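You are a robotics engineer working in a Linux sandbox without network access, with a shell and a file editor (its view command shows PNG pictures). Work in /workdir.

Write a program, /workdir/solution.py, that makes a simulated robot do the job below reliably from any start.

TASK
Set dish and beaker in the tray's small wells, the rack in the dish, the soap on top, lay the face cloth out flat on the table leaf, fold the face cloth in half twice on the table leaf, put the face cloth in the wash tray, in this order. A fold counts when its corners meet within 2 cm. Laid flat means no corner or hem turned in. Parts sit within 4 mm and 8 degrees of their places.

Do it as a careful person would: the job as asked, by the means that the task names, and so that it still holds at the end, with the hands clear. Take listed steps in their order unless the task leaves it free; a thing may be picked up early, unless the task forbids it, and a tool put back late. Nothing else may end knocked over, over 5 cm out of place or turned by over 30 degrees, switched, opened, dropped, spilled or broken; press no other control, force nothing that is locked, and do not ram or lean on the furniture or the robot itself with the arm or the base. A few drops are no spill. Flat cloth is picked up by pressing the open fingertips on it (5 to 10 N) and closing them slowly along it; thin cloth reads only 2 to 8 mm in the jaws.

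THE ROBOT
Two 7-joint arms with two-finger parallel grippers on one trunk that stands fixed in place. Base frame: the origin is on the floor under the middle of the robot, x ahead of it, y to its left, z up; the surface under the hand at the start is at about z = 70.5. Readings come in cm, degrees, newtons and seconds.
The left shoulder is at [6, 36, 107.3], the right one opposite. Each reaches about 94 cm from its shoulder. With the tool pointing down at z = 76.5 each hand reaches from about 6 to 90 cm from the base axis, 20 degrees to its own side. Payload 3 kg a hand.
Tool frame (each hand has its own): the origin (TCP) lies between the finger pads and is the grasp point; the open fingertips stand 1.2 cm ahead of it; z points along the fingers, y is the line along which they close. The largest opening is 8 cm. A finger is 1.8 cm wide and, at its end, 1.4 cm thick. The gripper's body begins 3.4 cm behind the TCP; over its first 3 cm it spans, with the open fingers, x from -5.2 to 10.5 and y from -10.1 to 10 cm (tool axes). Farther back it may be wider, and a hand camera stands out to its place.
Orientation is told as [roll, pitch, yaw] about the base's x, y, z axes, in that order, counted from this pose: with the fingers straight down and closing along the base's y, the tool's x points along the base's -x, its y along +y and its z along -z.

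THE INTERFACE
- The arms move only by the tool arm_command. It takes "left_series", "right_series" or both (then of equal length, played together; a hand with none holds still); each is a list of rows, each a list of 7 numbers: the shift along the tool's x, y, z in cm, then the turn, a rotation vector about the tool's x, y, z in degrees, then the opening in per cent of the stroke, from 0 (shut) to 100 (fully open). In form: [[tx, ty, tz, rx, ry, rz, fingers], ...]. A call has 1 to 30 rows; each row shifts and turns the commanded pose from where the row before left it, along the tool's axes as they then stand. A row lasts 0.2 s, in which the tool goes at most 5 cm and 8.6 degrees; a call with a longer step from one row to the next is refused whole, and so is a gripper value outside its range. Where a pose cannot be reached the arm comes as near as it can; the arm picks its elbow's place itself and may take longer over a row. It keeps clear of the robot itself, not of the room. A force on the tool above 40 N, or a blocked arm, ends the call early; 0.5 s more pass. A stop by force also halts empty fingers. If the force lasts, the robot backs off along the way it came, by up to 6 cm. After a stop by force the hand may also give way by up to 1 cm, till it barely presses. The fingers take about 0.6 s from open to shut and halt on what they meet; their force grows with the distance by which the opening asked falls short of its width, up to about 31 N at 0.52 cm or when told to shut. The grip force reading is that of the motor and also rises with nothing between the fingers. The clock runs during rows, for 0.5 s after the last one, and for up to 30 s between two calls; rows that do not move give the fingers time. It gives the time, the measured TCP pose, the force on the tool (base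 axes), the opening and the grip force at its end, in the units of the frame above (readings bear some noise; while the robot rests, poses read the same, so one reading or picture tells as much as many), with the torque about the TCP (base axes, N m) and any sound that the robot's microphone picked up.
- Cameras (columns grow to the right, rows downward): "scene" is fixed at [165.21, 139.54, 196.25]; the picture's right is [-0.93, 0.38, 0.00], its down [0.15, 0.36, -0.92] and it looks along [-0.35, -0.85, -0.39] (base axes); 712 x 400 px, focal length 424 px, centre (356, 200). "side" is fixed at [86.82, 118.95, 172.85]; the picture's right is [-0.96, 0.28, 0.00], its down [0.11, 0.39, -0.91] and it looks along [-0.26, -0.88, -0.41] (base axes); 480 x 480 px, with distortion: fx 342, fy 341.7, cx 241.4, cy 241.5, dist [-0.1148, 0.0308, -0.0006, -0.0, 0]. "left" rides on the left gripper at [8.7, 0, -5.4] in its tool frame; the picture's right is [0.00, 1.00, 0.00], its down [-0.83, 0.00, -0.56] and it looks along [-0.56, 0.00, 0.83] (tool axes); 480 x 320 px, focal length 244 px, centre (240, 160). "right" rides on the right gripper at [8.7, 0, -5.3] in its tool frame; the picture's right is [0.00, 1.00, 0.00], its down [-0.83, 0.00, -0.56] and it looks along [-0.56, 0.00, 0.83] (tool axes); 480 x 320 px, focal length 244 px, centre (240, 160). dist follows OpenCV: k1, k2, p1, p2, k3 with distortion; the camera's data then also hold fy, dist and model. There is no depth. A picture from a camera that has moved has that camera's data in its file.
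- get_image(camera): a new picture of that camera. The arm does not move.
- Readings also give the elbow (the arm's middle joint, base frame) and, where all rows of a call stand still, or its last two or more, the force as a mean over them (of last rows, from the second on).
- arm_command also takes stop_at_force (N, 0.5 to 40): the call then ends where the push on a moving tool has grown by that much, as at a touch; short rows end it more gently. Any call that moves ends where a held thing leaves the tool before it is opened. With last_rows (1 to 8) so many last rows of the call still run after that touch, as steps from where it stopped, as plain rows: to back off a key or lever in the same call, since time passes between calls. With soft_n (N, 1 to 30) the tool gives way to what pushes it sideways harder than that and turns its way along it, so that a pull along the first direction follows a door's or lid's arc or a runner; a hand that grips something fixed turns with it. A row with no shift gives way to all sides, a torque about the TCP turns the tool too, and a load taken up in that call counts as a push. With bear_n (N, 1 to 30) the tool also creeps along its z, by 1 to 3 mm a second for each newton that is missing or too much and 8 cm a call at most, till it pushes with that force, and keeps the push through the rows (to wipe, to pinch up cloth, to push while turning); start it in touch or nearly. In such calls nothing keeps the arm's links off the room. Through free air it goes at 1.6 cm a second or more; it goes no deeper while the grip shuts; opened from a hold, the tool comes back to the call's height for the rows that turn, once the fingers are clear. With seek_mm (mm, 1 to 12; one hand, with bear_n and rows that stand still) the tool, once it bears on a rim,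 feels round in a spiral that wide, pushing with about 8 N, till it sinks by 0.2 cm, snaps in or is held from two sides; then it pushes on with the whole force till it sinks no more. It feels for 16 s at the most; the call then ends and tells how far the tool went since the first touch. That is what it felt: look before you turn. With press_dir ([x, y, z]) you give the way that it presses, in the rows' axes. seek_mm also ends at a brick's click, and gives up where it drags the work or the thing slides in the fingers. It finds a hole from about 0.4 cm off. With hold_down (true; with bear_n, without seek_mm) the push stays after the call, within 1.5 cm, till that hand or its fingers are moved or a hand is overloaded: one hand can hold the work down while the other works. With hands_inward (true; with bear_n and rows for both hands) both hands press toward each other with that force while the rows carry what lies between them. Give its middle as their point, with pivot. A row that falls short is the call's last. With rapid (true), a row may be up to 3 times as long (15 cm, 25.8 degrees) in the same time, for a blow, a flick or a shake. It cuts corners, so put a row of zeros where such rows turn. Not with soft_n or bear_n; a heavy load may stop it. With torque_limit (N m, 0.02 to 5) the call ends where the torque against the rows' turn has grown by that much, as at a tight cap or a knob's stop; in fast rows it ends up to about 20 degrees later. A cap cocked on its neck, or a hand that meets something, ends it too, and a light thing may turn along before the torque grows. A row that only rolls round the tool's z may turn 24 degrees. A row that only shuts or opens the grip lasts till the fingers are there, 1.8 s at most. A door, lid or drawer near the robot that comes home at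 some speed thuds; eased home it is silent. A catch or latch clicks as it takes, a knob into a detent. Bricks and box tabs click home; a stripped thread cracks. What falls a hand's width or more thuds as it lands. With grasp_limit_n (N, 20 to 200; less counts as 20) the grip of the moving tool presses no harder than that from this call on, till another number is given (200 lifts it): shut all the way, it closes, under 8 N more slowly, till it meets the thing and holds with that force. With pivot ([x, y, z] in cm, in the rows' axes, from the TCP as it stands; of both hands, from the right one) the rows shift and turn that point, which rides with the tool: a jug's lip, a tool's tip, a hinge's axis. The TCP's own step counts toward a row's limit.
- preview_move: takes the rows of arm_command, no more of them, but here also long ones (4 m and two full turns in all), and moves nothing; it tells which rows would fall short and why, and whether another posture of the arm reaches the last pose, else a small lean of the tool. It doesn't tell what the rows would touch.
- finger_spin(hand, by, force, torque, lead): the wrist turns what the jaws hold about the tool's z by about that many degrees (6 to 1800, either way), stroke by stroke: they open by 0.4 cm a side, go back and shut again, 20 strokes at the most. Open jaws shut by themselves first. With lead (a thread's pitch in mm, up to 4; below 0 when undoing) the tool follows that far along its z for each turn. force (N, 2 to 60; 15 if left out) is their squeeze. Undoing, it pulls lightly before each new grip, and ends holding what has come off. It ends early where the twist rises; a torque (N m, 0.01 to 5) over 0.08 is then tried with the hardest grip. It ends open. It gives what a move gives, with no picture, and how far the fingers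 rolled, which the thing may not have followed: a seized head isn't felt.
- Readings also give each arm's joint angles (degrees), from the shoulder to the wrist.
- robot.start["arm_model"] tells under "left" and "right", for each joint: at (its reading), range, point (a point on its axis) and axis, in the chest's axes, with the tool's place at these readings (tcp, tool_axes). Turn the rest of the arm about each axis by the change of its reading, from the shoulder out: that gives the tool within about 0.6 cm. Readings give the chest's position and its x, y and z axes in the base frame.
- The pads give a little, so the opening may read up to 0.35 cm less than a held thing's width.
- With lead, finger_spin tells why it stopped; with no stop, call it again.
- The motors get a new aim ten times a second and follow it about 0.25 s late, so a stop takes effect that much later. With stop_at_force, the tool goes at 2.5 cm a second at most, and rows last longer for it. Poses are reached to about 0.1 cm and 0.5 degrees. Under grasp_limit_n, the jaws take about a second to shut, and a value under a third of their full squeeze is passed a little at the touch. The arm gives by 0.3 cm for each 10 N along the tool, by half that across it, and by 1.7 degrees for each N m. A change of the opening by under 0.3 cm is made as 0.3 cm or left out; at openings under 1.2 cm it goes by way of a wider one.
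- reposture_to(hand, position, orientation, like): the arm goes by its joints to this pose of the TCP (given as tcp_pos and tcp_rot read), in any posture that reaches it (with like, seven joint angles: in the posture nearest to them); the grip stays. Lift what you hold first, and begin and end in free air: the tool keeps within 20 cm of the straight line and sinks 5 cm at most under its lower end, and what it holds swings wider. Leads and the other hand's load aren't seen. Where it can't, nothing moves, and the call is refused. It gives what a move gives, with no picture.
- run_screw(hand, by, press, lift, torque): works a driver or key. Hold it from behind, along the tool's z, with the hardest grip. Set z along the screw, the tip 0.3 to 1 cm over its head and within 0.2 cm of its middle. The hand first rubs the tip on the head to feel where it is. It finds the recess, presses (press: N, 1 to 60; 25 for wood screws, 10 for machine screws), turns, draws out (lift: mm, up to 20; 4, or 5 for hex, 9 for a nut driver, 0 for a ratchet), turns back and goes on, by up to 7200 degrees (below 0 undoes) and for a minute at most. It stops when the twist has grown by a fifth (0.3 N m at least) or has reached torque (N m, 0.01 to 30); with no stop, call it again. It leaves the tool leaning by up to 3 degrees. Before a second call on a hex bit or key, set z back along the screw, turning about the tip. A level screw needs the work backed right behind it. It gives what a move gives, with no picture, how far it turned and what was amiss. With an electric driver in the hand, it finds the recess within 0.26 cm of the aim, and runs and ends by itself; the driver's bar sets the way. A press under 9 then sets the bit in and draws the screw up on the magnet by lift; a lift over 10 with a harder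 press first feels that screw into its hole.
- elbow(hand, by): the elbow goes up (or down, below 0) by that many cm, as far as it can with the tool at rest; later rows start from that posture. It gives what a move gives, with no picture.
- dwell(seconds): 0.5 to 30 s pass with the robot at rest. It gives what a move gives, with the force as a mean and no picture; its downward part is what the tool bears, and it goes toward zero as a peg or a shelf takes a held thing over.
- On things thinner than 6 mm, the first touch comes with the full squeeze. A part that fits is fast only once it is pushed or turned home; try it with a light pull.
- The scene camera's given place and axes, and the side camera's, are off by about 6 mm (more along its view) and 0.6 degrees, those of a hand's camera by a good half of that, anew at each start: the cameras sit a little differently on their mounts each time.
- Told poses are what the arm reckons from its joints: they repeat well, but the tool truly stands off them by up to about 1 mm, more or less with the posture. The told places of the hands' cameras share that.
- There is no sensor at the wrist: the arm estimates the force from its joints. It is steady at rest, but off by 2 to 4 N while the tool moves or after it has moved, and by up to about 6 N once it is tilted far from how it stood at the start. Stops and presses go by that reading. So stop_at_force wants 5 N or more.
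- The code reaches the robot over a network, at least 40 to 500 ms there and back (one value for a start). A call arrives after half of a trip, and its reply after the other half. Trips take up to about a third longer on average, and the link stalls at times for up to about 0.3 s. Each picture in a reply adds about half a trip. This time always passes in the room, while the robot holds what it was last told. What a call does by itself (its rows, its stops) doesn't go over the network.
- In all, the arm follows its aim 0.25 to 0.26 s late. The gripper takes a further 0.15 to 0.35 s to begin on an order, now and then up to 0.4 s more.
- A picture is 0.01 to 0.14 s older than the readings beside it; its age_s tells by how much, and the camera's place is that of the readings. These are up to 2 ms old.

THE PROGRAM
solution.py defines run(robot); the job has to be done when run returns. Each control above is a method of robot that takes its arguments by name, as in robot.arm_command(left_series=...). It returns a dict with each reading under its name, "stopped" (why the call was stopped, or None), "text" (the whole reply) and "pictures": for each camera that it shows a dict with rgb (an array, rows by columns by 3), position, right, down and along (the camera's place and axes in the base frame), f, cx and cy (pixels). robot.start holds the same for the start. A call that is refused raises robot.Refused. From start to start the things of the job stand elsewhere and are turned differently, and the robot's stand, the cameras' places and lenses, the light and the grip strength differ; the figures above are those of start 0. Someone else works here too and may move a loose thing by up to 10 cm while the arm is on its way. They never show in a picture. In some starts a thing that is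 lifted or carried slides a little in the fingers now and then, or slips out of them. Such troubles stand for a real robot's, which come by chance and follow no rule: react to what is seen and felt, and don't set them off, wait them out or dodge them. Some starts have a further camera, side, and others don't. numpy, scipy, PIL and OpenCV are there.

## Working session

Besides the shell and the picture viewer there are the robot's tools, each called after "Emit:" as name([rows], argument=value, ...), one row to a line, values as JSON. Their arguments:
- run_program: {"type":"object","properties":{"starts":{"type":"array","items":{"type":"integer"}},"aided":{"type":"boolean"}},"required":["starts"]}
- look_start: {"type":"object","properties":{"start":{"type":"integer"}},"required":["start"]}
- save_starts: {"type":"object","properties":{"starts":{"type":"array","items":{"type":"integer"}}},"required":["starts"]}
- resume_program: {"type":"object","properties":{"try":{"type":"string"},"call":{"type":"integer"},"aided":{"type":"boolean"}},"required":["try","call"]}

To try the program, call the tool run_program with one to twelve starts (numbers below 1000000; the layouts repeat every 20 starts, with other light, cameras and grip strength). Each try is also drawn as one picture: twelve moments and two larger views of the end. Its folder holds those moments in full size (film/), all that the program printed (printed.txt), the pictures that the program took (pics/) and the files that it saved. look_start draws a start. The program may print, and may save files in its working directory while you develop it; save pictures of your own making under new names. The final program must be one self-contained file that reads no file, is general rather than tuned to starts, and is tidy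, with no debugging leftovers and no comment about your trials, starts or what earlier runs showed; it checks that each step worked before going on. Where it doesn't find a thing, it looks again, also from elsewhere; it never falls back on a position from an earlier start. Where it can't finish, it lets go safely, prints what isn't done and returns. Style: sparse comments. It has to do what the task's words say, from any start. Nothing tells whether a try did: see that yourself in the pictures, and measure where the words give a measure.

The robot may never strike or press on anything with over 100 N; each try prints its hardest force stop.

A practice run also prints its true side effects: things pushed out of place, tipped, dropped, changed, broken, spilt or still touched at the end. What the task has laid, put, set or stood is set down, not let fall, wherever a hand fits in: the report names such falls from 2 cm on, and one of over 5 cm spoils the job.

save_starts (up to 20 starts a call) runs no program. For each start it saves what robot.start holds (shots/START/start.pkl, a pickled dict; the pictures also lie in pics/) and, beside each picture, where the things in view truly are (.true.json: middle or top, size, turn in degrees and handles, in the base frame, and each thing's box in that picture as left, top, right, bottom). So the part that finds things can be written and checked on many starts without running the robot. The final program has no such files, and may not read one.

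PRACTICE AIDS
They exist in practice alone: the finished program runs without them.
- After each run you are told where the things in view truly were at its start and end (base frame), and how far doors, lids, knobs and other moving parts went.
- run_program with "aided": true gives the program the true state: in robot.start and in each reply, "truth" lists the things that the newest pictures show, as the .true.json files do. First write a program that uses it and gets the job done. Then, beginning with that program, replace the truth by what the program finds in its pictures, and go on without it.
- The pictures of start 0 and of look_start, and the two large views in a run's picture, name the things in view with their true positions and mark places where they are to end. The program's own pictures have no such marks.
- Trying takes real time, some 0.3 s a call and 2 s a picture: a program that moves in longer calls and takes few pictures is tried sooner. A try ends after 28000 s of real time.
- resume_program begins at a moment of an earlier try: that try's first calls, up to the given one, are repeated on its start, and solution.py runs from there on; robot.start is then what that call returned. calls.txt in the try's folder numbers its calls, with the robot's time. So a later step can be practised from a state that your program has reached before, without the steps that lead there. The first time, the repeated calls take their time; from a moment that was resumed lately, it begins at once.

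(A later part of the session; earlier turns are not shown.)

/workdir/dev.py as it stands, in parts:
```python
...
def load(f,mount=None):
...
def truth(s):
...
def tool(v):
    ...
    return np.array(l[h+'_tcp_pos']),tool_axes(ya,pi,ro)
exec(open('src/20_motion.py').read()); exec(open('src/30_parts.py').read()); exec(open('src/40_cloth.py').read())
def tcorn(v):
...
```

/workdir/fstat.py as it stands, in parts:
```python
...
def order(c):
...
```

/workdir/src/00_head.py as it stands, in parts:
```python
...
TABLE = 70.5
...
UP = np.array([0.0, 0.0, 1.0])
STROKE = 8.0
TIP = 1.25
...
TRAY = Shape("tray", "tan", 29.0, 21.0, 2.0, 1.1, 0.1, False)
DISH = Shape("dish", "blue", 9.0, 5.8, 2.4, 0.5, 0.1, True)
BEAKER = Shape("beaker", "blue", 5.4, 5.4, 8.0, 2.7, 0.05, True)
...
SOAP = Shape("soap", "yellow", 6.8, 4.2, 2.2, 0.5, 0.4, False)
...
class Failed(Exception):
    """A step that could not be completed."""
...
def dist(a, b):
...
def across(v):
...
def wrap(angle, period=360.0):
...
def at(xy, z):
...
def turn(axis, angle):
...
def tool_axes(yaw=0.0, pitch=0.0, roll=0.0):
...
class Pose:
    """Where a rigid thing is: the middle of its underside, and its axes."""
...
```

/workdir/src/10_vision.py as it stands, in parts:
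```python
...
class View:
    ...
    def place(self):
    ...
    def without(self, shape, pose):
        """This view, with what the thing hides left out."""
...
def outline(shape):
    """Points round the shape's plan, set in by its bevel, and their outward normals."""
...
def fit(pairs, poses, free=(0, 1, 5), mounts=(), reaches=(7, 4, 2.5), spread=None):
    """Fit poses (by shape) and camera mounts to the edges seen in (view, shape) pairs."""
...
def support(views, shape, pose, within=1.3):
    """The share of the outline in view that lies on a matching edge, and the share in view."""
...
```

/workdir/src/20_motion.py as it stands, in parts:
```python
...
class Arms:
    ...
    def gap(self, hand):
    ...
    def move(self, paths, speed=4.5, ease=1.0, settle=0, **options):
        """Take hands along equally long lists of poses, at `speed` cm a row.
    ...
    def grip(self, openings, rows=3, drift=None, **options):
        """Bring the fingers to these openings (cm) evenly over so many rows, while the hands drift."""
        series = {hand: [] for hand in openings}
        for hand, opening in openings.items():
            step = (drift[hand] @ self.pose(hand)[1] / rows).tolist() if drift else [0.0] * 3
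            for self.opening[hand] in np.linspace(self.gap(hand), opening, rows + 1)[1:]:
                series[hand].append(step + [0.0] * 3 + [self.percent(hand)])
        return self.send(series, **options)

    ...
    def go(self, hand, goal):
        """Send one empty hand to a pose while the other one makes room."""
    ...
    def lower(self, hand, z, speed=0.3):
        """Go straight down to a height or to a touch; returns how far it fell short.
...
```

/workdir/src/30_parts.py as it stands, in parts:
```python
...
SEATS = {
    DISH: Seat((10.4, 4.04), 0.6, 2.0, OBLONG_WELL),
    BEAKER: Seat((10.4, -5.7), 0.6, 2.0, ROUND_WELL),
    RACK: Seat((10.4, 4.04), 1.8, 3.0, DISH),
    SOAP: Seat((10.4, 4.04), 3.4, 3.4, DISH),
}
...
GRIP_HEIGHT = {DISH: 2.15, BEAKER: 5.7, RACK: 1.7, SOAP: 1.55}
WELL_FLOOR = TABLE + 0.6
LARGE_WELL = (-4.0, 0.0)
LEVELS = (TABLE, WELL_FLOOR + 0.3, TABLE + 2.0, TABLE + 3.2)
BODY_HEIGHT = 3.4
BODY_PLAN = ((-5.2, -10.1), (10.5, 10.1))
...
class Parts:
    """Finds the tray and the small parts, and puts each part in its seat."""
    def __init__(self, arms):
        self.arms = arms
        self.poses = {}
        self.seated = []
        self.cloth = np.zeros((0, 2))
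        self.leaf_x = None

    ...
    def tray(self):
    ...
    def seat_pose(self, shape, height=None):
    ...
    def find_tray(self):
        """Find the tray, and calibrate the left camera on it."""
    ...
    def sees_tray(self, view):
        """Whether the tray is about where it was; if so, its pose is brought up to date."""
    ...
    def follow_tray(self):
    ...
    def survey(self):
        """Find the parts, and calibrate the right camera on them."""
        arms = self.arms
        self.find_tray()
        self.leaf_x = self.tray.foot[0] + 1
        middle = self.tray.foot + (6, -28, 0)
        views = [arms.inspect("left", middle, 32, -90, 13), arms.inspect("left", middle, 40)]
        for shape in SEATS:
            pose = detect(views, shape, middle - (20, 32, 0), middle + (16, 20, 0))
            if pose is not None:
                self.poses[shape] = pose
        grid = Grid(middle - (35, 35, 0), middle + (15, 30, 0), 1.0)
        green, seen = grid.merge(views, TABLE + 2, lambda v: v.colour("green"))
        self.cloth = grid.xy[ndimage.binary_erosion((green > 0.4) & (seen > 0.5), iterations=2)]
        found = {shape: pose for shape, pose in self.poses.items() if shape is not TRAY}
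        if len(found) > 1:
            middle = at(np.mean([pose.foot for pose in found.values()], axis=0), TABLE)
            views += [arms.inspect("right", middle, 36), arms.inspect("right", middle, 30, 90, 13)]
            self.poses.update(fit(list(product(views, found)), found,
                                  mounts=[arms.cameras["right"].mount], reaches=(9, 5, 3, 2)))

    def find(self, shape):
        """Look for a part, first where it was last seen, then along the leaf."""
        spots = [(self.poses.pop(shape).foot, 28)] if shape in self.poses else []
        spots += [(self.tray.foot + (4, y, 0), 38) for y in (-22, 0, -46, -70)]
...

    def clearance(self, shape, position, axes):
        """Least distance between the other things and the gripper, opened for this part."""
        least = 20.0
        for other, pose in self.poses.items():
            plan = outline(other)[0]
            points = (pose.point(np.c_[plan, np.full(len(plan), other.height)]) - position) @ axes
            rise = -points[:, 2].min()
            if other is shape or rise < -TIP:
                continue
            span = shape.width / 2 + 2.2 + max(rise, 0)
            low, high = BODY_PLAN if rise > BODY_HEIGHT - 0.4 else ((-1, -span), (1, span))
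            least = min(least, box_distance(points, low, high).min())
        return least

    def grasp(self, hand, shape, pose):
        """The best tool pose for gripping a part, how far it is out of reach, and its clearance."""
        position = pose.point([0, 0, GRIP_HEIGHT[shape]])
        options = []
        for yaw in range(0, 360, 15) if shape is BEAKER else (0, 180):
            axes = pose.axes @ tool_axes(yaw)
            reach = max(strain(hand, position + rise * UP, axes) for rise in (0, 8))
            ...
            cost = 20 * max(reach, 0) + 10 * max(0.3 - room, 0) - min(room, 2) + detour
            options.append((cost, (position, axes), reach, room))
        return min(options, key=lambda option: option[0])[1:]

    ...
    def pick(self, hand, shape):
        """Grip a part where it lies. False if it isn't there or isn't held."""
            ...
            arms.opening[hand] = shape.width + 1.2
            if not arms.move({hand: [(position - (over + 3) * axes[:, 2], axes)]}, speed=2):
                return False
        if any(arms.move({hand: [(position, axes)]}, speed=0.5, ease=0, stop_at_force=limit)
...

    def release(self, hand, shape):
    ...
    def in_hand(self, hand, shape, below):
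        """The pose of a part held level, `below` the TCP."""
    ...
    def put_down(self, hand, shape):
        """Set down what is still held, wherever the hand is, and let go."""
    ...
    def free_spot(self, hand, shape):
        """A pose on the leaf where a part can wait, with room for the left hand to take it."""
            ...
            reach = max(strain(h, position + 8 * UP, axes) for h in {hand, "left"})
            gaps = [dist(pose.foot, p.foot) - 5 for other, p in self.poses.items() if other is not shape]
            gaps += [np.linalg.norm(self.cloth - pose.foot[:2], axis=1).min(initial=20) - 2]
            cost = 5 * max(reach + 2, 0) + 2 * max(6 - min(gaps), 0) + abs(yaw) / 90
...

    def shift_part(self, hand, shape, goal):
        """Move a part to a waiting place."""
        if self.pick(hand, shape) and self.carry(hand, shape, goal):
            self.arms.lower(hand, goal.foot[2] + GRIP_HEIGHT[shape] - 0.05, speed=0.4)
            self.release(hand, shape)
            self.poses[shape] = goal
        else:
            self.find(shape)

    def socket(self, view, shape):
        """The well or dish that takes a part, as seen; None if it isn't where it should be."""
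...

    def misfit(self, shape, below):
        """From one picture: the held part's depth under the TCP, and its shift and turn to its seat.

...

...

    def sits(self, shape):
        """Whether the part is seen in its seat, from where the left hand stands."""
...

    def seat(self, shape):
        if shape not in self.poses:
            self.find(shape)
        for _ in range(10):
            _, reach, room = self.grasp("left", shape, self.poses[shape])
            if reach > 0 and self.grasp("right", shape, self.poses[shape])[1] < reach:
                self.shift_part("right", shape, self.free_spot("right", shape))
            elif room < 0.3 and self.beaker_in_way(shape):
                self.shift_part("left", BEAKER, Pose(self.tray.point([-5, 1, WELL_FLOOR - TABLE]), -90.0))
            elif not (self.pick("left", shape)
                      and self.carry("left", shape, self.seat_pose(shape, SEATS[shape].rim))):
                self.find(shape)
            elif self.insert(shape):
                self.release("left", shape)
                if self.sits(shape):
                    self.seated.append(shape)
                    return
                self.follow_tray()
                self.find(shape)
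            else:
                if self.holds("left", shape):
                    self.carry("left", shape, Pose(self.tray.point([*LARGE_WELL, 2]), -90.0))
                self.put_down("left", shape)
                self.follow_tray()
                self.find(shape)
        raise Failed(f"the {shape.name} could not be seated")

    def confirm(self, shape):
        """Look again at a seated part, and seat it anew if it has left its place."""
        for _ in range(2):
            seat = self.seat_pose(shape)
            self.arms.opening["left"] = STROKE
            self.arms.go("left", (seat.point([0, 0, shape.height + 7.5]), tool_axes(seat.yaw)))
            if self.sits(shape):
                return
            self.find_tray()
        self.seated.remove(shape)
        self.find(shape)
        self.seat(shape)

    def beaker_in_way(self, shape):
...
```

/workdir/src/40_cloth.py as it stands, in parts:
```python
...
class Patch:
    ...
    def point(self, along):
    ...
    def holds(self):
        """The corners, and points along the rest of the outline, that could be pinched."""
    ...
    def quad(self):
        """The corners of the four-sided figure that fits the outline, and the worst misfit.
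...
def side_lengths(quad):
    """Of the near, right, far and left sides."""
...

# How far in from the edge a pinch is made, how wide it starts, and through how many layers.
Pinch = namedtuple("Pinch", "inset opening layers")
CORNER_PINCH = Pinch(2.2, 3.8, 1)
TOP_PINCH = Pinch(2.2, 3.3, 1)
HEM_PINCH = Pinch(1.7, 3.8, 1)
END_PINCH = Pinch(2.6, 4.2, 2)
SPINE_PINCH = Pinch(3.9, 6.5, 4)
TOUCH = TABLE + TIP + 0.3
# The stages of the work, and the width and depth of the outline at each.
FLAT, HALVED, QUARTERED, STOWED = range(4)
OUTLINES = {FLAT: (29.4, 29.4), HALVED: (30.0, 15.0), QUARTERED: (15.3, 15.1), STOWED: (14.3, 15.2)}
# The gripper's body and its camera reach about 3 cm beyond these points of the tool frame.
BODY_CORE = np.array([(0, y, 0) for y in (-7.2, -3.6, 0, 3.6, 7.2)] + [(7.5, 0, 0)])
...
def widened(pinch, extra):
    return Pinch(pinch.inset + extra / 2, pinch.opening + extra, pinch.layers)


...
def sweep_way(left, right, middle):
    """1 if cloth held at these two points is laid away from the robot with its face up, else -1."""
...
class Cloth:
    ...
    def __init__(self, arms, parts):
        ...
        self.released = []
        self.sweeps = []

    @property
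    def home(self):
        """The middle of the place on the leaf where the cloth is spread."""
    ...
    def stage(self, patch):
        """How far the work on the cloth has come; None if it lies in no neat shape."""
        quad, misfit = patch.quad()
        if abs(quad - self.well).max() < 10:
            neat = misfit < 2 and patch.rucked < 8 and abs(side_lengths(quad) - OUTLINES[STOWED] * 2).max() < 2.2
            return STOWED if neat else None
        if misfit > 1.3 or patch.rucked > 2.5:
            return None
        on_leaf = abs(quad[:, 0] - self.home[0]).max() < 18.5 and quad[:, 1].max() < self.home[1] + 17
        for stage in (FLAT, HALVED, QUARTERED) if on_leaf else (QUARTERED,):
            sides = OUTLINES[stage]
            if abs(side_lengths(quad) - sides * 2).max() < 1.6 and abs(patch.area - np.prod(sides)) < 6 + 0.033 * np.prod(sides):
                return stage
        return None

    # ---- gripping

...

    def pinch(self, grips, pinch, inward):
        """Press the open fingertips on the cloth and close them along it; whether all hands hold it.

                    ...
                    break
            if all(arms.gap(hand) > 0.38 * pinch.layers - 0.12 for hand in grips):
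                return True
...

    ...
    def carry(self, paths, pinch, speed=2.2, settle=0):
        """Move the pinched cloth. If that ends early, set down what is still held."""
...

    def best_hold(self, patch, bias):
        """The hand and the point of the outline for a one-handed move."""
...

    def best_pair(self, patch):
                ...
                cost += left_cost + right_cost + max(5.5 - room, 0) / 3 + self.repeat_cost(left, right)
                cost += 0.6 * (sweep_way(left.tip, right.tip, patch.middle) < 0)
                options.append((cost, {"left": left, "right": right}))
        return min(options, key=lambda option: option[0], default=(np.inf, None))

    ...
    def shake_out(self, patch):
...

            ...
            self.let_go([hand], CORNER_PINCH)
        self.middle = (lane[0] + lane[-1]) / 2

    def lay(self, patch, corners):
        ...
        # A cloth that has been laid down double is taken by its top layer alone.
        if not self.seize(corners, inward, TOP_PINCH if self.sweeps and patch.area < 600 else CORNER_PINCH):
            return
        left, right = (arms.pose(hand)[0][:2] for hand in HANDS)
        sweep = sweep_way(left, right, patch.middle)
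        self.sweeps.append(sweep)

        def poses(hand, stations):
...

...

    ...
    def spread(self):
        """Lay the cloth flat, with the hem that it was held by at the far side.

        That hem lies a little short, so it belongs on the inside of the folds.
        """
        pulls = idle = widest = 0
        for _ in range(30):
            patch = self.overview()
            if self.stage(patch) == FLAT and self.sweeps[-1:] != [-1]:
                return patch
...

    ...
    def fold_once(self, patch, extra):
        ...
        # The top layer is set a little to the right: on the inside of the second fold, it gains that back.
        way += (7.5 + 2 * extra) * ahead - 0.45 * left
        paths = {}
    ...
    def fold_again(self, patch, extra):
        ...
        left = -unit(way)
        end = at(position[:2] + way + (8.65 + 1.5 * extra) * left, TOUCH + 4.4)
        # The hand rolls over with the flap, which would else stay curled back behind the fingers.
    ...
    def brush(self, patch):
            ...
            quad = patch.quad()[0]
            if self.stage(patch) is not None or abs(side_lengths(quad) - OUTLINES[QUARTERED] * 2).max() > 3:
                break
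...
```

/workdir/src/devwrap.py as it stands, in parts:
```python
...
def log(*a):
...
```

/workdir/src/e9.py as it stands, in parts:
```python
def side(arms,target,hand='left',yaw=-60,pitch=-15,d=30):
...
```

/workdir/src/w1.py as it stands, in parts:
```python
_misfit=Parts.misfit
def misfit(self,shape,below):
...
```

```bash
cd /workdir && cat > gs.py <<'EOF'
import sys,glob,re,collections
res=collections.defaultdict(list)
for d in sorted(sum([glob.glob('runs/'+a+'*') for a in sys.argv[1:]],[])):
    L=open(d+'/log.txt').readlines(); g=None; drop=None
    for i,l in enumerate(L):
        if l.startswith('## take_corners True'):
            g=dict(zip(re.findall(r"'(left|right)'",l),map(float,re.findall(r"', ([\d.]+)\)",l)))); drop=None
        elif 'left the tool' in l and 'carry-move' in l and g: drop=re.search(r'\((left|right) hand',l).group(1)
        elif l.startswith('## ') and l.split()[1] in('lay','pull','shake_out','fold_once') and g:
            for h,v in g.items(): res[l.split()[1]].append((v,h==drop,d[5:]))
            g=None
for k,v in res.items():
    print(k,len(v),'drops',sorted((a,c) for a,b,c in v if b)); print('   low',[a for a,b,c in sorted(v) if a<0.42 and not b])
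EOF
python3 gs.py 027 039 045 046; grep -c MISS /dev/null; grep -h '## take_corners False' runs/04[56]*/log.txt | cut -c1-150; grep -h -B4 '## take_corners False' runs/04[56]*/log.txt | grep 'pinch-grip [35]' | cut -c1-200
```

```text
pull 213 drops [(0.3, '039_start27')]
   low [0.27, 0.29, 0.29, 0.29, 0.3, 0.3, 0.31, 0.31, 0.34, 0.34, 0.34, 0.34, 0.34, 0.34, 0.34, 0.34, 0.34, 0.35, 0.35, 0.36, 0.36, 0.36, 0.37, 0.37, 0.37, 0.37, 0.37, 0.37, 0.38, 0.38, 0.38, 0.38, 0.38, 0.38, 0.38, 0.38, 0.38, 0.38, 0.38, 0.38, 0.38, 0.38, 0.38, 0.38, 0.39, 0.39, 0.39, 0.39, 0.4, 0.4, 0.4, 0.4, 0.41, 0.41, 0.41, 0.41, 0.41, 0.41, 0.41, 0.41, 0.41, 0.41]
lay 366 drops [(0.29, '027_start21'), (0.36, '046_start68')]
   low [0.3, 0.3, 0.3, 0.3, 0.31, 0.31, 0.31, 0.32, 0.32, 0.32, 0.32, 0.34, 0.34, 0.34, 0.34, 0.34, 0.34, 0.34, 0.34, 0.34, 0.35, 0.35, 0.35, 0.35, 0.35, 0.35, 0.35, 0.35, 0.35, 0.35, 0.35, 0.35, 0.35, 0.35, 0.35, 0.35, 0.35, 0.36, 0.36, 0.36, 0.36, 0.36, 0.36, 0.36, 0.36, 0.36, 0.37, 0.37, 0.37, 0.37, 0.37, 0.38, 0.38, 0.38, 0.38, 0.38, 0.38, 0.38, 0.38, 0.38, 0.38, 0.38, 0.39, 0.39, 0.39, 0.39, 0.39, 0.39, 0.39, 0.39, 0.39, 0.39, 0.39, 0.39, 0.4, 0.4, 0.4, 0.4, 0.4, 0.4, 0.4, 0.4, 0.4, 0.41, 0.41, 0.41, 0.41, 0.41, 0.41, 0.41, 0.41, 0.41, 0.41]
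fold_once 146 drops []
   low [0.38, 0.38, 0.39, 0.39, 0.39, 0.4, 0.4, 0.4, 0.4, 0.41, 0.41, 0.41, 0.41, 0.41, 0.41, 0.41, 0.41, 0.41, 0.41, 0.41, 0.41]
shake_out 59 drops [(0.35, '039_start31'), (0.5, '039_start26')]
   low [0.27, 0.29, 0.29, 0.32, 0.34, 0.34, 0.34, 0.35, 0.36, 0.36, 0.37, 0.37, 0.37, 0.37, 0.38, 0.38, 0.39, 0.4, 0.4, 0.41]
0
## take_corners False {'left': ('(45.4,12.0 a92 f0.2)', 3.01), 'right': ('(53.7,-14.2 a71 f1.3)', 3.02)}
## take_corners False {'left': ('(63.3,13.1 a93 f0.0)', 3.1), 'right': ('(60.1,-15.6 a29 f2.7)', 2.98)}
## take_corners False {'left': ('(60.0,8.4 a68 f1.6)', 3.0), 'right': ('(57.8,-20.8 a76 f0.4)', 3.0)}
## take_corners False {'left': ('(73.3,5.2 a111 f1.5)', 3.26), 'right': ('(79.4,-21.6 a82 f0.1)', 3.19)}
## take_corners False {'left': ('(40.6,3.0 a77 f0.6)', 3.78)}
## take_corners False {'left': ('(40.6,3.0 a77 f0.6)', 4.49)}
## take_corners False {'right': ('(56.9,-18.2 a107 f2.7)', 3.0)}
## take_corners False {'left': ('(58.7,-8.8 a90 f0.0)', 2.49), 'right': ('(54.3,-37.7 a76 f0.2)', 2.46)}
## take_corners False {'left': ('(31.5,-2.3 a91 f0.1)', 2.99), 'right': ('(39.0,-30.6 a70 f0.7)', 3.02)}
  t330 pinch-grip 3 {'bear_n': 7} ('l', [47.41, 9.54, 72.11], [-0.2, -0.2, -39.2], [0.3, -2.9, 7.0], 0.0) ('r', [53.99, -11.24, 72.26], [-0.4, -0.3, 78.4], [-1.8, 1.3, 7.4], 0.82) 
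  t203 pinch-grip 5 {'bear_n': 7} ('l', [61.95, 11.56, 72.13], [0.2, 0.0, -134.0], [0.2, 0.8, 3.4], 3.81) ('r', [59.26, -13.08, 71.7], [0.0, 0.0, 104.9], [1.2, 1.0, 6.5], 3.78) 
  t309 pinch-grip 3 {'bear_n': 7} ('l', [58.11, 5.47, 72.27], [0.0, -0.1, -120.9], [0.6, 0.8, 7.0], 0.0) ('r', [57.25, -17.79, 72.06], [-0.1, -0.1, 97.8], [0.6, 0.1, 7.3], 0.42) 
  t458 pinch-grip 5 {'bear_n': 7} ('l', [72.03, 2.9, 72.39], [-0.2, 0.0, -125.9], [-0.3, -0.2, 4.0], 3.24) ('r', [77.85, -19.67, 71.73], [0.1, 0.0, 149.9], [0.1, 0.0, -0.7], 2.64) stopped in row 4 (ri
  t199 pinch-grip 5 {'bear_n': 7} ('l', [41.25, 0.68, 71.75], [0.0, -0.1, -73.9], [1.3, 1.4, 6.8], 3.74) 
  t217 pinch-grip 3 {'bear_n': 7} ('r', [57.1, -15.99, 72.36], [0.1, -0.5, 74.9], [0.0, -0.1, 6.7], 0.22) 
  t478 pinch-grip 3 {'bear_n': 7} ('l', [60.07, -11.47, 72.16], [0.2, -0.5, -52.0], [1.2, 1.4, 7.4], 0.0) ('r', [56.19, -35.13, 71.96], [-0.1, -0.5, 39.2], [-0.2, -3.4, 5.8], 0.36) 
  t232 pinch-grip 3 {'bear_n': 7} ('l', [33.41, -4.96, 72.1], [0.3, -0.3, -44.8], [0.7, -0.8, 6.9], 0.0) ('r', [39.04, -27.9, 71.99], [0.1, -0.3, 89.4], [-0.5, -0.1, 8.3], 0.41) 
```

```bash
cd /workdir && cp src/30_parts.py src/old30_046.txt && cp src/40_cloth.py src/old40_046.txt && python3 - <<'EOF'
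import re
def sub(s,a,b):
    assert s.count(a)==1,(s.count(a),a)
    return s.replace(a,b)
p='src/20_motion.py'; s=open(p).read()
s=sub(s,"""            for self.opening[hand] in np.linspace(self.gap(hand), opening, rows + 1)[1:]:
""","""            start = self.gap(hand) if abs(self.gap(hand) - opening) > 0.25 else opening
            for self.opening[hand] in np.linspace(start, opening, rows + 1)[1:]:
""")
open(p,'w').write(s)

p='src/30_parts.py'; s=open(p).read()
s=sub(s,"LARGE_WELL = (-4.0, 0.0)\n","LARGE_WELL = (-4.0, 0.0)\nBEAKER_WAITS = (-5.0, 1.0, 0.6)\n")
s=sub(s,'''    def clearance(self, shape, position, axes):
        """Least distance between the other things and the gripper, opened for this part."""
        least = 20.0
        for other, pose in self.poses.items():
''','''    def clearance(self, shape, position, axes, others=None):
        """Least distance between the other things and the gripper, opened for this part."""
        least = 20.0
        for other in others or self.poses:
            pose = self.poses[other]
''')
s=sub(s,'''        """The best tool pose for gripping a part, how far it is out of reach, and its clearance."""''','''        """The best tool pose for gripping a part, and how far it is out of reach."""''')
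s=sub(s,"options.append((cost, (position, axes), reach, room))","options.append((cost, (position, axes), reach))")
s=sub(s,"axes)]}, speed=2):\n                return False","axes)]}, speed=0.5, ease=0, stop_at_force=14):\n                return False")
s=sub(s,'''            gaps = [dist(pose.foot, p.foot) - 5 for other, p in self.poses.items() if other is not shape]
''','''            gaps = [dist(pose.foot, p.foot) - (11 if BEAKER in (shape, other) else 5)
                    for other, p in self.poses.items() if other is not shape]
''')
s=sub(s,'''    def shift_part(self, hand, shape, goal):
        """Move a part to a waiting place."""
        if self.pick(hand, shape) and self.carry(hand, shape, goal):
            self.arms.lower(hand, goal.foot[2] + GRIP_HEIGHT[shape] - 0.05, speed=0.4)
            self.release(hand, shape)
            self.poses[shape] = goal
        else:
            self.find(shape)
''','''    def shift_part(self, hand, shape, goal):
        """Move a part to a waiting place; whether it got there."""
        if not (self.pick(hand, shape) and self.carry(hand, shape, goal)):
            self.find(shape)
            return False
        self.arms.lower(hand, goal.foot[2] + GRIP_HEIGHT[shape] - 0.05, speed=0.4)
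        self.release(hand, shape)
        self.poses[shape] = goal
        return True
''')
a=s.index("    def misfit(self"); b=s.index("    def sits(self")
s=s[:a]+'''    def held(self, view, shape, below):
        """The pose of the part in the left hand, as seen; None if it isn't square in the fingers."""
        look = shape._replace(colour="cool", glossy=False) if shape.glossy else shape
        guess = self.in_hand("left", shape, below)
        for slack in (0.3, 0.02):
            pose = fit([(view, look)], {look: guess}, free=(0, 1, 2, 5),
                       spread=(1, 0.03, slack, 1, 1, 0.5), reaches=(22, 10, 5, 3))[look]
            if abs(pose.foot[2] - guess.foot[2]) > 0.2:
                break
        return pose if self.holds("left", shape) and support([view], look, pose, 2)[0] >= 0.25 else None

    def insert(self, shape):
        """Line the held part up by sight and lower it into its seat. False if it won't go in."""
        arms, seat, below = self.arms, SEATS[shape], GRIP_HEIGHT[shape]
        rim, hover = TABLE + seat.rim, 1.0
        for _ in range(8):
            position, axes = arms.pose("left")
            arms.move({"left": [(at(position, rim + below + hover), axes)]},
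                      speed=0.5, ease=0, settle=1, stop_at_force=12)
            view, (position, axes) = arms.look("left"), arms.pose("left")
            held = self.held(view, shape, below)
            if held is None:
                return False
            below = position[2] - held.foot[2]
            # A part that has slid down in the fingers hides its seat until it is raised again.
            if held.foot[2] < rim + hover - 0.4:
                continue
            beyond = view.without(shape, held)
            socket = self.socket(beyond, shape) if self.sees_tray(beyond) else None
            if socket is None:
                hover += 0.25
                continue
            shift = at(socket.foot - held.foot, 0)
            spin = 0 if shape is BEAKER else wrap(socket.yaw - held.yaw, 180)
            arms.move({"left": [(position + shift, turn(UP, spin) @ axes)]}, speed=1, ease=0)
            if np.linalg.norm(shift) > 0.4:
                continue
            end = max(TABLE + seat.floor + below - 0.05, rim + TIP + 0.05)
            if arms.lower("left", end, speed=0.25) < (0.8 if shape is SOAP else 0.5 * (rim + below - end)):
                return True
        return False

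'''+s[b:]
a=s.index("    def seat(self, shape)")
s=s[:a]+'''    def seat(self, shape):
        """Bring a part to its seat, by way of the other hand if it is out of the left one's reach."""
        for _ in range(10):
            grip, reach = self.grasp("left", shape, self.poses[shape])
            if reach > 0 and self.grasp("right", shape, self.poses[shape])[1] < reach:
                self.shift_part("right", shape, self.free_spot("right", shape))
                continue
            if self.clearance(shape, *grip, [BEAKER]) < 0:
                self.seated = [other for other in self.seated if other is not BEAKER]
                self.shift_part("left", BEAKER, self.free_spot("left", BEAKER))
                continue
            if self.pick("left", shape) and self.carry("left", shape, self.seat_pose(shape, SEATS[shape].rim)):
                if self.insert(shape):
                    self.release("left", shape)
                    if self.sits(shape):
                        self.seated.append(shape)
                        return
                elif not self.holds("left", shape) or self.carry("left", shape, self.free_spot("left", shape)):
                    self.put_down("left", shape)
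                self.follow_tray()
            self.find(shape)
            if shape is not BEAKER and BEAKER not in self.seated:
                self.find(BEAKER)
        raise Failed(f"the {shape.name} could not be seated")

    def seat_all(self):
        """Seat the parts in their order. The tall beaker waits in the large well till the dish is in."""
        for shape in SEATS:
            if shape not in self.poses:
                self.find(shape)
        for _ in range(0 if self.seated else 3):
            if self.shift_part("left", BEAKER, Pose(self.tray.point(BEAKER_WAITS), -90.0)):
                break
        for shape in [*SEATS, BEAKER]:
            if shape not in self.seated:
                self.seat(shape)

    def confirm(self, shape):
        """Look again at a seated part, and seat it anew if it has left its place."""
        for _ in range(2):
            seat = self.seat_pose(shape)
            self.arms.opening["left"] = STROKE
            self.arms.go("left", (seat.point([0, 0, shape.height + 7.5]), tool_axes(seat.yaw)))
            if self.sits(shape):
                return
            self.find_tray()
        self.seated.remove(shape)
        self.find(shape)
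        self.seat_all()


'''
open(p,'w').write(s)

p='src/90_run.py'; s=open(p).read()
s=sub(s,"""        for shape in SEATS:
            parts.seat(shape)
""","        parts.seat_all()\n")
open(p,'w').write(s)
EOF
cat dev.py t8.py; grep -h '^survey' runs/04[56]_*/log.txt runs/039*/log.txt runs/027*/log.txt | python3 -c "
import sys,re,ast,numpy as np
seen=set()
for l in sys.stdin:
    d={n:(np.array(ast.literal_eval(p)),float(y)) for n,p,y in re.findall(r\"\('(\w+)', (\[.*?\]), (-?[\d.]+)\)\",l)}
    k=tuple(np.round(d['tray'][0][:2]/2))+tuple(np.round(d['beaker'][0][:2]/3)) if 'beaker' in d else 0
    print(len(d), end=' ')
    if k not in seen and k: seen.add(k); print('\n',d['tray'][0][:2],{n:(v[0][:2]-d['tray'][0][:2]).round().tolist() for n,v in d.items() if n!='tray'},end=' ')
"
```

```text
import pickle,glob,json,time,numpy as np,cv2
exec(open('src/00_head.py').read()); exec(open('src/10_vision.py').read())
from mont import mont
def load(f,mount=None):
    if not f.endswith('.pkl'): f=glob.glob('runs/'+f+'*.pkl')[0]
    r=pickle.load(open(f,'rb')); h=next(iter(r['pictures']))
    cam=Camera(); cam.mount=r['mount'] if mount is None else mount; cam.cast=r.get('cast')
    v=View(r['pictures'][h],cam,r['last'][h+'_finger_gap']); v.r=r; v.f=f
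    return v
NAMES={TRAY:'wash tray',DISH:'soap dish',RACK:'soap rack',SOAP:'bar of soap',BEAKER:'beaker'}
def truth(s):
    out={}
    for f in glob.glob(f'shots/{s%20}/pics/*.true.json'):
        for t in json.load(open(f))['things']:
            for sh,n in NAMES.items():
                if t['name']==n and 'centre' in t: out[sh]=Pose(at(t['centre'],70.5),t['yaw']+(90. if sh is TRAY else 0.))
    return out
def show(v,poses,k=2):
    im=cv2.resize(np.clip(v.image[...,::-1]*130,0,255).astype(np.uint8),None,fx=k,fy=k,interpolation=cv2.INTER_CUBIC)
    for sh,p in poses.items():
        if p is None: continue
        l,o,b=visible_edge(v,sh,p)
        for u in v.project(p.point(l))+b: cv2.circle(im,tuple(np.clip(np.round((u+.5)*k-.5),-99,9999).astype(int).tolist()),0,(0,0,255),-1)
        l,o,t,off,n=match_edge(v,sh,p,3)
        for u,e in zip(t,off):
            if abs(e)>1.3: cv2.circle(im,tuple(np.round((u+.5)*k-.5).astype(int).tolist()),1,(0,255,255),-1)
    return im
def tool(v):
    h=next(iter(v.r['pictures'])); l=v.r['last']; ro,pi,ya=l[h+'_tcp_rot']
    return np.array(l[h+'_tcp_pos']),tool_axes(ya,pi,ro)
exec(open('src/20_motion.py').read()); exec(open('src/30_parts.py').read()); exec(open('src/40_cloth.py').read())
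def tcorn(v):
    for t in v.r.get('truth',[]):
        if t['name']=='face cloth': return np.array(t['own_corners'])
from dev import *
import glob,pickle,sys
rng=np.random.default_rng(0)
SH={'beaker':BEAKER,'soap dish':DISH,'soap rack':RACK,'bar of soap':SOAP}
res={}
fs=sorted(glob.glob('runs/04[5]*/L*misfit*.pkl')+glob.glob('runs/045*/L*sits*.pkl')+glob.glob('runs/039_start3*/L*misfit*.pkl')+glob.glob('runs/039_start3*/L*sits*.pkl')+glob.glob('runs/045*/L*follow*.pkl'))
for f in fs:
    r=pickle.load(open(f,'rb')); l=r['last']; p=np.array(l['left_tcp_pos'])
    c=Camera(); c.mount[:]=r['mount']; c.cast=r['cast']; v=View(r['pictures']['left'],c,l['left_finger_gap'])
    tr=[t for t in r['truth'] if t['name']=='wash tray' and 'centre' in t]
    if not tr: continue
    T=Pose(at(tr[0]['centre'],TABLE),tr[0]['yaw']+90.)
    kind='follow' if 'follow' in f else 'misfit' if 'misfit' in f else 'sits'
    if kind!='follow':
        near=[t for t in r['truth'] if t['name'] in SH and dist(t['centre'],p)<3]
        if not near: continue
        t=max(near,key=lambda t:t['centre'][2]); s=SH[t['name']]
    else: s=DISH
    spot=[*SEATS[s].spot,0]
    if kind=='misfit': v=v.without(s,Pose(np.array(t['centre'])-(0,0,s.height/2),t['yaw']))
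    for mag in(0,.3,.6,1.0,3):
        G=Pose(T.foot+(0,mag*rng.choice([-1,1]),0),T.yaw)
        if kind=='misfit':
            so=SEATS[s].socket; ex=Pose(G.point([*SEATS[s].spot,.6]),G.yaw-90)
            w=fit([(v,so)],{so:ex},spread=(0.2,0.1,1,1,1,0.3),reaches=(12,6,3))[so]
            o=fit([(v,so)],{so:ex},spread=(0.1,0.1,1,1,1,0.3),reaches=(8,4,3))[so]
            res.setdefault((kind,s.name,mag),[]).append((dist(w.foot,T.point(spot)),support([v],so,w,2)[0],dist(o.foot,T.point(spot)),support([v],so,o,2)[0]))
        else:
            w=fit([(v,TRAY)],{TRAY:G},spread=(.5,.5,1,1,1,.1),reaches=(14,7,3))[TRAY]
            res.setdefault((kind,s.name,mag),[]).append((dist(w.point(spot),T.point(spot)),support([v],TRAY,w,2.5)[0],0,0))
q=lambda a:str(np.percentile(a,[0,10,50,90,100]).round(2).tolist()).replace(' ','')
for k in sorted(res):
    a=np.array(res[k]); bad=a[:,0]>.25
    print(k,len(a),'err',q(a[:,0]),'sup good',q(a[~bad,1]) if (~bad).any() else '-','bad',q(a[bad,1]) if bad.any() else '-', ('| old err '+q(a[:,2])+' sup '+q(a[:,3])) if k[0]=='misfit' and k[2]<.5 else '')
5 
 [59.49 31.48] {'dish': [15.0, -27.0], 'beaker': [12.0, -16.0], 'rack': [10.0, -45.0], 'soap': [6.0, -26.0]} 5 
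 [59.46 31.45] {'dish': [15.0, -24.0], 'beaker': [2.0, -16.0], 'rack': [9.0, -40.0], 'soap': [6.0, -26.0]} 5 
 [49.55 36.48] {'dish': [10.0, -25.0], 'beaker': [6.0, -17.0], 'rack': [16.0, -37.0], 'soap': [3.0, -41.0]} 5 5 
 [54.64 26.52] {'dish': [14.0, -17.0], 'beaker': [6.0, -17.0], 'rack': [13.0, -36.0], 'soap': [5.0, -37.0]} 5 
 [59.45 36.46] {'dish': [14.0, -23.0], 'beaker': [1.0, -15.0], 'rack': [4.0, -45.0], 'soap': [6.0, -25.0]} 5 
 [59.46 31.48] {'dish': [15.0, -19.0], 'beaker': [5.0, -20.0], 'rack': [9.0, -41.0], 'soap': [6.0, -30.0]} 5 
 [59.41 21.53] {'dish': [13.0, -22.0], 'beaker': [5.0, -16.0], 'rack': [12.0, -42.0], 'soap': [5.0, -31.0]} 5 
 [59.46 21.48] {'dish': [15.0, -18.0], 'beaker': [6.0, -22.0], 'rack': [12.0, -32.0], 'soap': [5.0, -49.0]} 5 
 [44.6  26.52] {'dish': [15.0, -19.0], 'beaker': [4.0, -41.0], 'rack': [6.0, -20.0], 'soap': [6.0, -31.0]} 5 
 [49.48 16.56] {'dish': [15.0, -18.0], 'beaker': [8.0, -22.0], 'rack': [11.0, -31.0], 'soap': [4.0, -40.0]} 5 
 [54.6  36.47] {'dish': [15.0, -21.0], 'beaker': [4.0, -16.0], 'rack': [-0.0, -46.0], 'soap': [5.0, -25.0]} 5 
 [44.36 36.51] {'dish': [15.0, -17.0], 'beaker': [5.0, -18.0], 'rack': [17.0, -32.0], 'soap': [8.0, -33.0]} 5 
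 [44.45 16.51] {'dish': [14.0, -17.0], 'beaker': [5.0, -16.0], 'rack': [7.0, -28.0], 'soap': [2.0, -46.0]} 5 
 [49.55 26.46] {'dish': [14.0, -18.0], 'beaker': [6.0, -16.0], 'rack': [9.0, -37.0], 'soap': [6.0, -27.0]} 5 
 [49.44 36.43] {'dish': [14.0, -23.0], 'beaker': [4.0, -17.0], 'rack': [6.0, -43.0], 'soap': [5.0, -26.0]} 5 5 
 [64.49 31.48] {'dish': [15.0, -20.0], 'beaker': [2.0, -16.0], 'rack': [7.0, -49.0], 'soap': [6.0, -27.0]} 5 5 5 
 [54.57 16.51] {'dish': [14.0, -22.0], 'beaker': [2.0, -16.0], 'rack': [12.0, -45.0], 'soap': [6.0, -32.0]} 5 5 5 5 5 5 5 5 5 5 5 
 [49.41 26.47] {'dish': [14.0, -18.0], 'beaker': [6.0, -16.0], 'rack': [9.0, -37.0], 'soap': [6.0, -27.0]} 5 5 5 5 5 5 5 5 5 5 5 5 5 5 
```

```bash
cd /workdir && python3 - <<'EOF'
def sub(s,a,b):
    assert s.count(a)==1,(s.count(a),a)
    return s.replace(a,b)
p='src/30_parts.py'; s=open(p).read()
s=sub(s,'''                self.seated = [other for other in self.seated if other is not BEAKER]
                self.shift_part("left", BEAKER, self.free_spot("left", BEAKER))
                continue
''','''                self.get_past_beaker(shape)
                continue
''')
s=sub(s,'''    def seat_all(self):
        """Seat the parts in their order. The tall beaker waits in the large well till the dish is in."""
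        for shape in SEATS:
            if shape not in self.poses:
                self.find(shape)
        for _ in range(0 if self.seated else 3):
            if self.shift_part("left", BEAKER, Pose(self.tray.point(BEAKER_WAITS), -90.0)):
                break
        for shape in [*SEATS, BEAKER]:
            if shape not in self.seated:
                self.seat(shape)
''','''    def get_past_beaker(self, shape):
        """Move the beaker off a part that has come to lie too near it; a seated one is put back."""
        was_seated = BEAKER in self.seated
        self.seated.discard(BEAKER)
        if self.shift_part("left", BEAKER, self.free_spot("left", BEAKER)) and was_seated:
            self.shift_part("left", shape, self.free_spot("left", shape))
        if was_seated:
            self.seat(BEAKER)

    def seat_all(self):
        """Seat the parts in their order. The tall beaker waits in the large well till the dish is in."""
        for _ in range(3):
            beyond_reach = self.grasp("left", BEAKER, self.poses[BEAKER])[1] > 0
            if beyond_reach or self.shift_part("left", BEAKER, Pose(self.tray.point(BEAKER_WAITS), -90.0)):
                break
        for shape in SEATS:
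            self.seat(shape)
''')
s=sub(s,"        self.find(shape)\n        self.seat_all()\n","        self.find(shape)\n        self.seat(shape)\n")
s=sub(s,"self.seated = []","self.seated = set()")
s=sub(s,"self.seated.append(shape)","self.seated.add(shape)")
s=sub(s,'''mounts=[arms.cameras["right"].mount], reaches=(9, 5, 3, 2)))
''','''mounts=[arms.cameras["right"].mount], reaches=(9, 5, 3, 2)))
        for shape in SEATS:
            if shape not in self.poses:
                self.find(shape)
''')
open(p,'w').write(s)

p='src/40_cloth.py'; s=open(p).read()
s=sub(s,'''# How far in from the edge a pinch is made, how wide it starts, and through how many layers.
Pinch = namedtuple("Pinch", "inset opening layers")
CORNER_PINCH = Pinch(2.2, 3.8, 1)
TOP_PINCH = Pinch(2.2, 3.3, 1)
HEM_PINCH = Pinch(1.7, 3.8, 1)
END_PINCH = Pinch(2.6, 4.2, 2)
SPINE_PINCH = Pinch(3.9, 6.5, 4)
''','''# How far in from the edge a pinch is made, how wide it starts, through how many layers,
# and the least gap that they leave between the jaws.
Pinch = namedtuple("Pinch", "inset opening layers thickness")
CORNER_PINCH = Pinch(2.2, 3.8, 1, 0.26)
TOP_PINCH = Pinch(2.2, 3.3, 1, 0.26)
HEM_PINCH = Pinch(1.7, 3.8, 1, 0.26)
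END_PINCH = Pinch(2.6, 4.2, 2, 0.78)
SPINE_PINCH = Pinch(3.9, 6.5, 4, 1.4)
''')
s=sub(s,'''# The stages of the work, and the width and depth of the outline at each.
FLAT, HALVED, QUARTERED, STOWED = range(4)
OUTLINES = {FLAT: (29.4, 29.4), HALVED: (30.0, 15.0), QUARTERED: (15.3, 15.1), STOWED: (14.3, 15.2)}
''','''# The stages of the work; at each, the outline's near, right, far and left sides, and their play.
# The hem that the cloth was laid by lies a little short, so it belongs far: inside the folds.
FLAT, HALVED, QUARTERED, STOWED = range(4)
OUTLINES = {FLAT: (29.9, 29.2, 28.9, 29.2), HALVED: (30.0, 15.0) * 2,
            QUARTERED: (15.3, 15.1) * 2, STOWED: (14.3, 15.2) * 2}
PLAY = {FLAT: 0.85, HALVED: 1.6, QUARTERED: 1.6, STOWED: 2.2}
''')
s=sub(s,"    return Pinch(pinch.inset + extra / 2, pinch.opening + extra, pinch.layers)","    return pinch._replace(inset=pinch.inset + extra / 2, opening=pinch.opening + extra)")
a=s.index("        quad, misfit = patch.quad()\n        if abs(quad - self.well)"); b=s.index("    # ---- gripping")
s=s[:a]+'''        quad, misfit = patch.quad()
        fits = [stage for stage, sides in OUTLINES.items() if abs(side_lengths(quad) - sides).max() < PLAY[stage]]
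        if abs(quad - self.well).max() < 10:
            return STOWED if STOWED in fits and misfit < 2 and patch.rucked < 8 else None
        on_leaf = abs(quad[:, 0] - self.home[0]).max() < 18.5 and quad[:, 1].max() < self.home[1] + 17
        for stage in (FLAT, HALVED, QUARTERED) if on_leaf else (QUARTERED,):
            area = OUTLINES[stage][0] * OUTLINES[stage][1]
            if stage in fits and misfit < 1.3 and patch.rucked < 2.5 and abs(patch.area - area) < 6 + 0.033 * area:
                return stage
        return None

'''+s[b:]
s=sub(s,"arms.gap(hand) > 0.38 * pinch.layers - 0.12","arms.gap(hand) > pinch.thickness")
s=sub(s,"        self.sweeps = []\n","        self.crease_side = 0\n")
s=sub(s,'''                cost += 0.6 * (sweep_way(left.tip, right.tip, patch.middle) < 0)
''','''                cost += 0.6 * (sweep_way(left.tip, right.tip, patch.middle) < 0)
                cost += 3.0 * (self.on_crease(patch, left) and self.on_crease(patch, right))
''')
s=sub(s,'''    def best_hold(self, patch, bias):''','''    def on_crease(self, patch, point):
        """Whether a point is on the side where the cloth, if it lies double, was last folded or let go."""
        return patch.area < 560 and self.crease_side * (point.tip[0] - patch.middle[0]) > 3

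    def best_hold(self, patch, bias):''')
s=sub(s,"        self.middle = (lane[0] + lane[-1]) / 2\n","        self.middle, self.crease_side = (lane[0] + lane[-1]) / 2, 0\n")
s=sub(s,"TOP_PINCH if self.sweeps and patch.area < 600","TOP_PINCH if self.crease_side and patch.area < 600")
s=sub(s,'''        sweep = sweep_way(left, right, patch.middle)
        self.sweeps.append(sweep)
''','''        self.crease_side = sweep = sweep_way(left, right, patch.middle)
''')
s=sub(s,'''        """Lay the cloth flat, with the hem that it was held by at the far side.

        That hem lies a little short, so it belongs on the inside of the folds.
        """
''','''        """Lay the cloth flat, and return its outline."""
''')
s=sub(s," and self.sweeps[-1:] != [-1]:",":")
s=sub(s,"(7.5 + 2 * extra) * ahead - 0.45 * left","(7.2 + 2 * extra) * ahead - 0.55 * left")
s=sub(s,"(8.65 + 1.5 * extra) * left, TOUCH + 4.4)","(8.65 + 1.5 * extra) * left + 0.4 * across(left), TOUCH + 4.4)")
s=sub(s,"OUTLINES[QUARTERED] * 2).max() > 3","OUTLINES[QUARTERED]).max() > 3")
open(p,'w').write(s)
p='src/w1.py'; s=open(p).read()
a=s.index("_misfit=Parts.misfit"); b=s.index("_sits=")
s=s[:a]+'''_held=Parts.held
def held(self,view,shape,below):
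    r=_held(self,view,shape,below); log('misfit',shape.name,below,r and self.arms.pose('left')[0][2]-r.foot[2],r and r.foot); return r
Parts.held=held
_so=Parts.socket
def socket(self,view,shape):
    r=_so(self,view,shape); log('socket',r and r.foot); return r
Parts.socket=socket
'''+s[b:]
open(p,'w').write(s)
EOF
cat > t9.py <<'EOF'
from dev import *
class A: pass
for s in range(20):
    T=truth(s); P=Parts(A()); P.poses=dict(T); P.poses[TRAY]=Pose(T[TRAY].foot,0.); P.leaf_x=P.tray.foot[0]+1
    if len(T)<5: print(s,'missing',[x.name for x in T]); continue
    g,r=P.grasp('left',BEAKER,P.poses[BEAKER]); o=['beaker reach %.1f room %.1f'%(r,P.clearance(BEAKER,*g))]
    P.poses[BEAKER]=Pose(P.tray.point(BEAKER_WAITS),0.)
    for sh in SEATS:
        g,r=P.grasp('left',sh,P.poses[sh]); o.append('%s %.1f/%.1f/%.1f'%(sh.name,r,P.clearance(sh,*g,[BEAKER]),P.clearance(sh,*g))); P.poses[sh]=P.seat_pose(sh)
    print(s,*o)
# the slid dish of start 60
v=load(glob.glob('runs/046_start60/L012*')[0]); ar=A(); ar.pose=lambda h:tool(v); ar.gap=lambda h:5.78; P=Parts(ar)
h=P.held(v,DISH,2.15); print(h.foot,[t['centre'] for t in v.r['truth'] if t['name']=='soap dish'])
EOF
python3 t9.py
```

```text
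0 beaker reach -8.3 room 20.0 dish -0.9/18.0/5.5 beaker -28.0/20.0/20.0 rack 3.7/20.0/11.3 soap -9.7/6.8/6.8
1 beaker reach -17.2 room 20.0 dish -2.0/15.1/1.7 beaker -28.0/20.0/20.0 rack 0.2/18.2/7.2 soap -8.9/7.7/7.7
2 beaker reach -24.3 room 20.0 dish -13.5/15.8/6.1 beaker -33.6/20.0/20.0 rack -6.4/14.9/6.7 soap -14.0/20.0/20.0
3 beaker reach -16.8 room 20.0 dish -4.8/10.5/6.9 beaker -28.0/20.0/20.0 rack -0.6/9.1/9.1 soap -1.5/20.0/20.0
4 beaker reach -15.0 room 20.0 dish -0.8/13.4/7.2 beaker -29.3/20.0/20.0 rack 11.9/20.0/6.8 soap -1.9/13.2/13.2
5 beaker reach -16.0 room 20.0 dish -7.8/9.6/5.3 beaker -32.2/20.0/20.0 rack 0.3/17.4/0.6 soap -4.9/18.8/18.8
6 beaker reach -20.6 room 20.0 dish -4.8/13.9/1.2 beaker -28.1/20.0/20.0 rack -3.4/20.0/12.1 soap -11.2/3.6/3.6
7 beaker reach -13.7 room 20.0 dish -4.4/10.7/6.8 beaker -28.0/20.0/20.0 rack 1.6/20.0/6.7 soap -7.0/8.1/8.1
8 beaker reach -10.8 room 20.0 dish -0.5/12.0/5.1 beaker -26.3/20.0/20.0 rack 10.0/20.0/5.3 soap -2.4/11.9/11.9
9 beaker reach -7.1 room 20.0 dish -0.4/10.7/7.1 beaker -26.3/20.0/20.0 rack 3.5/12.9/12.9 soap 10.2/20.0/20.0
10 beaker reach -11.0 room 20.0 dish -15.6/11.1/1.1 beaker -39.1/20.0/20.0 rack -21.9/-1.0/-1.0 soap -15.6/12.2/12.2
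11 beaker reach -11.0 room 20.0 dish -6.8/10.3/6.4 beaker -33.7/20.0/20.0 rack -1.5/12.0/5.7 soap 0.2/19.9/19.9
12 beaker reach -22.1 room 20.0 dish -9.1/13.2/3.7 beaker -32.9/20.0/20.0 rack -9.5/20.0/13.8 soap -17.1/6.3/6.3
13 beaker reach -21.5 room 20.0 dish -11.3/9.9/5.9 beaker -37.9/20.0/20.0 rack -2.3/20.0/14.0 soap -8.3/7.9/7.9
14 beaker reach -29.2 room 20.0 dish -20.0/9.7/5.0 beaker -33.5/20.0/20.0 rack -12.4/13.5/2.2 soap -19.1/14.5/14.5
15 beaker reach -20.3 room 20.0 dish -12.1/9.0/5.5 beaker -37.9/20.0/20.0 rack -9.7/5.8/5.8 soap 1.0/20.0/20.0
16 beaker reach -20.9 room 20.0 dish -12.1/9.9/4.5 beaker -36.8/20.0/20.0 rack -6.1/15.6/2.7 soap -14.6/7.6/7.6
17 beaker reach -26.2 room 20.0 dish -14.3/14.2/1.8 beaker -33.6/20.0/20.0 rack -10.6/20.0/12.1 soap -20.5/6.6/6.6
18 beaker reach -16.1 room 20.0 dish -4.4/13.7/6.4 beaker -32.2/20.0/20.0 rack -3.6/12.3/8.6 soap -2.3/20.0/20.0
19 beaker reach -12.4 room 20.0 dish 1.0/12.3/3.4 beaker -23.1/20.0/20.0 rack 8.6/20.0/18.3 soap -4.6/8.1/8.1
[69.74355363 35.7344914  73.19709116] [[69.8, 35.6, 74.4]]
```

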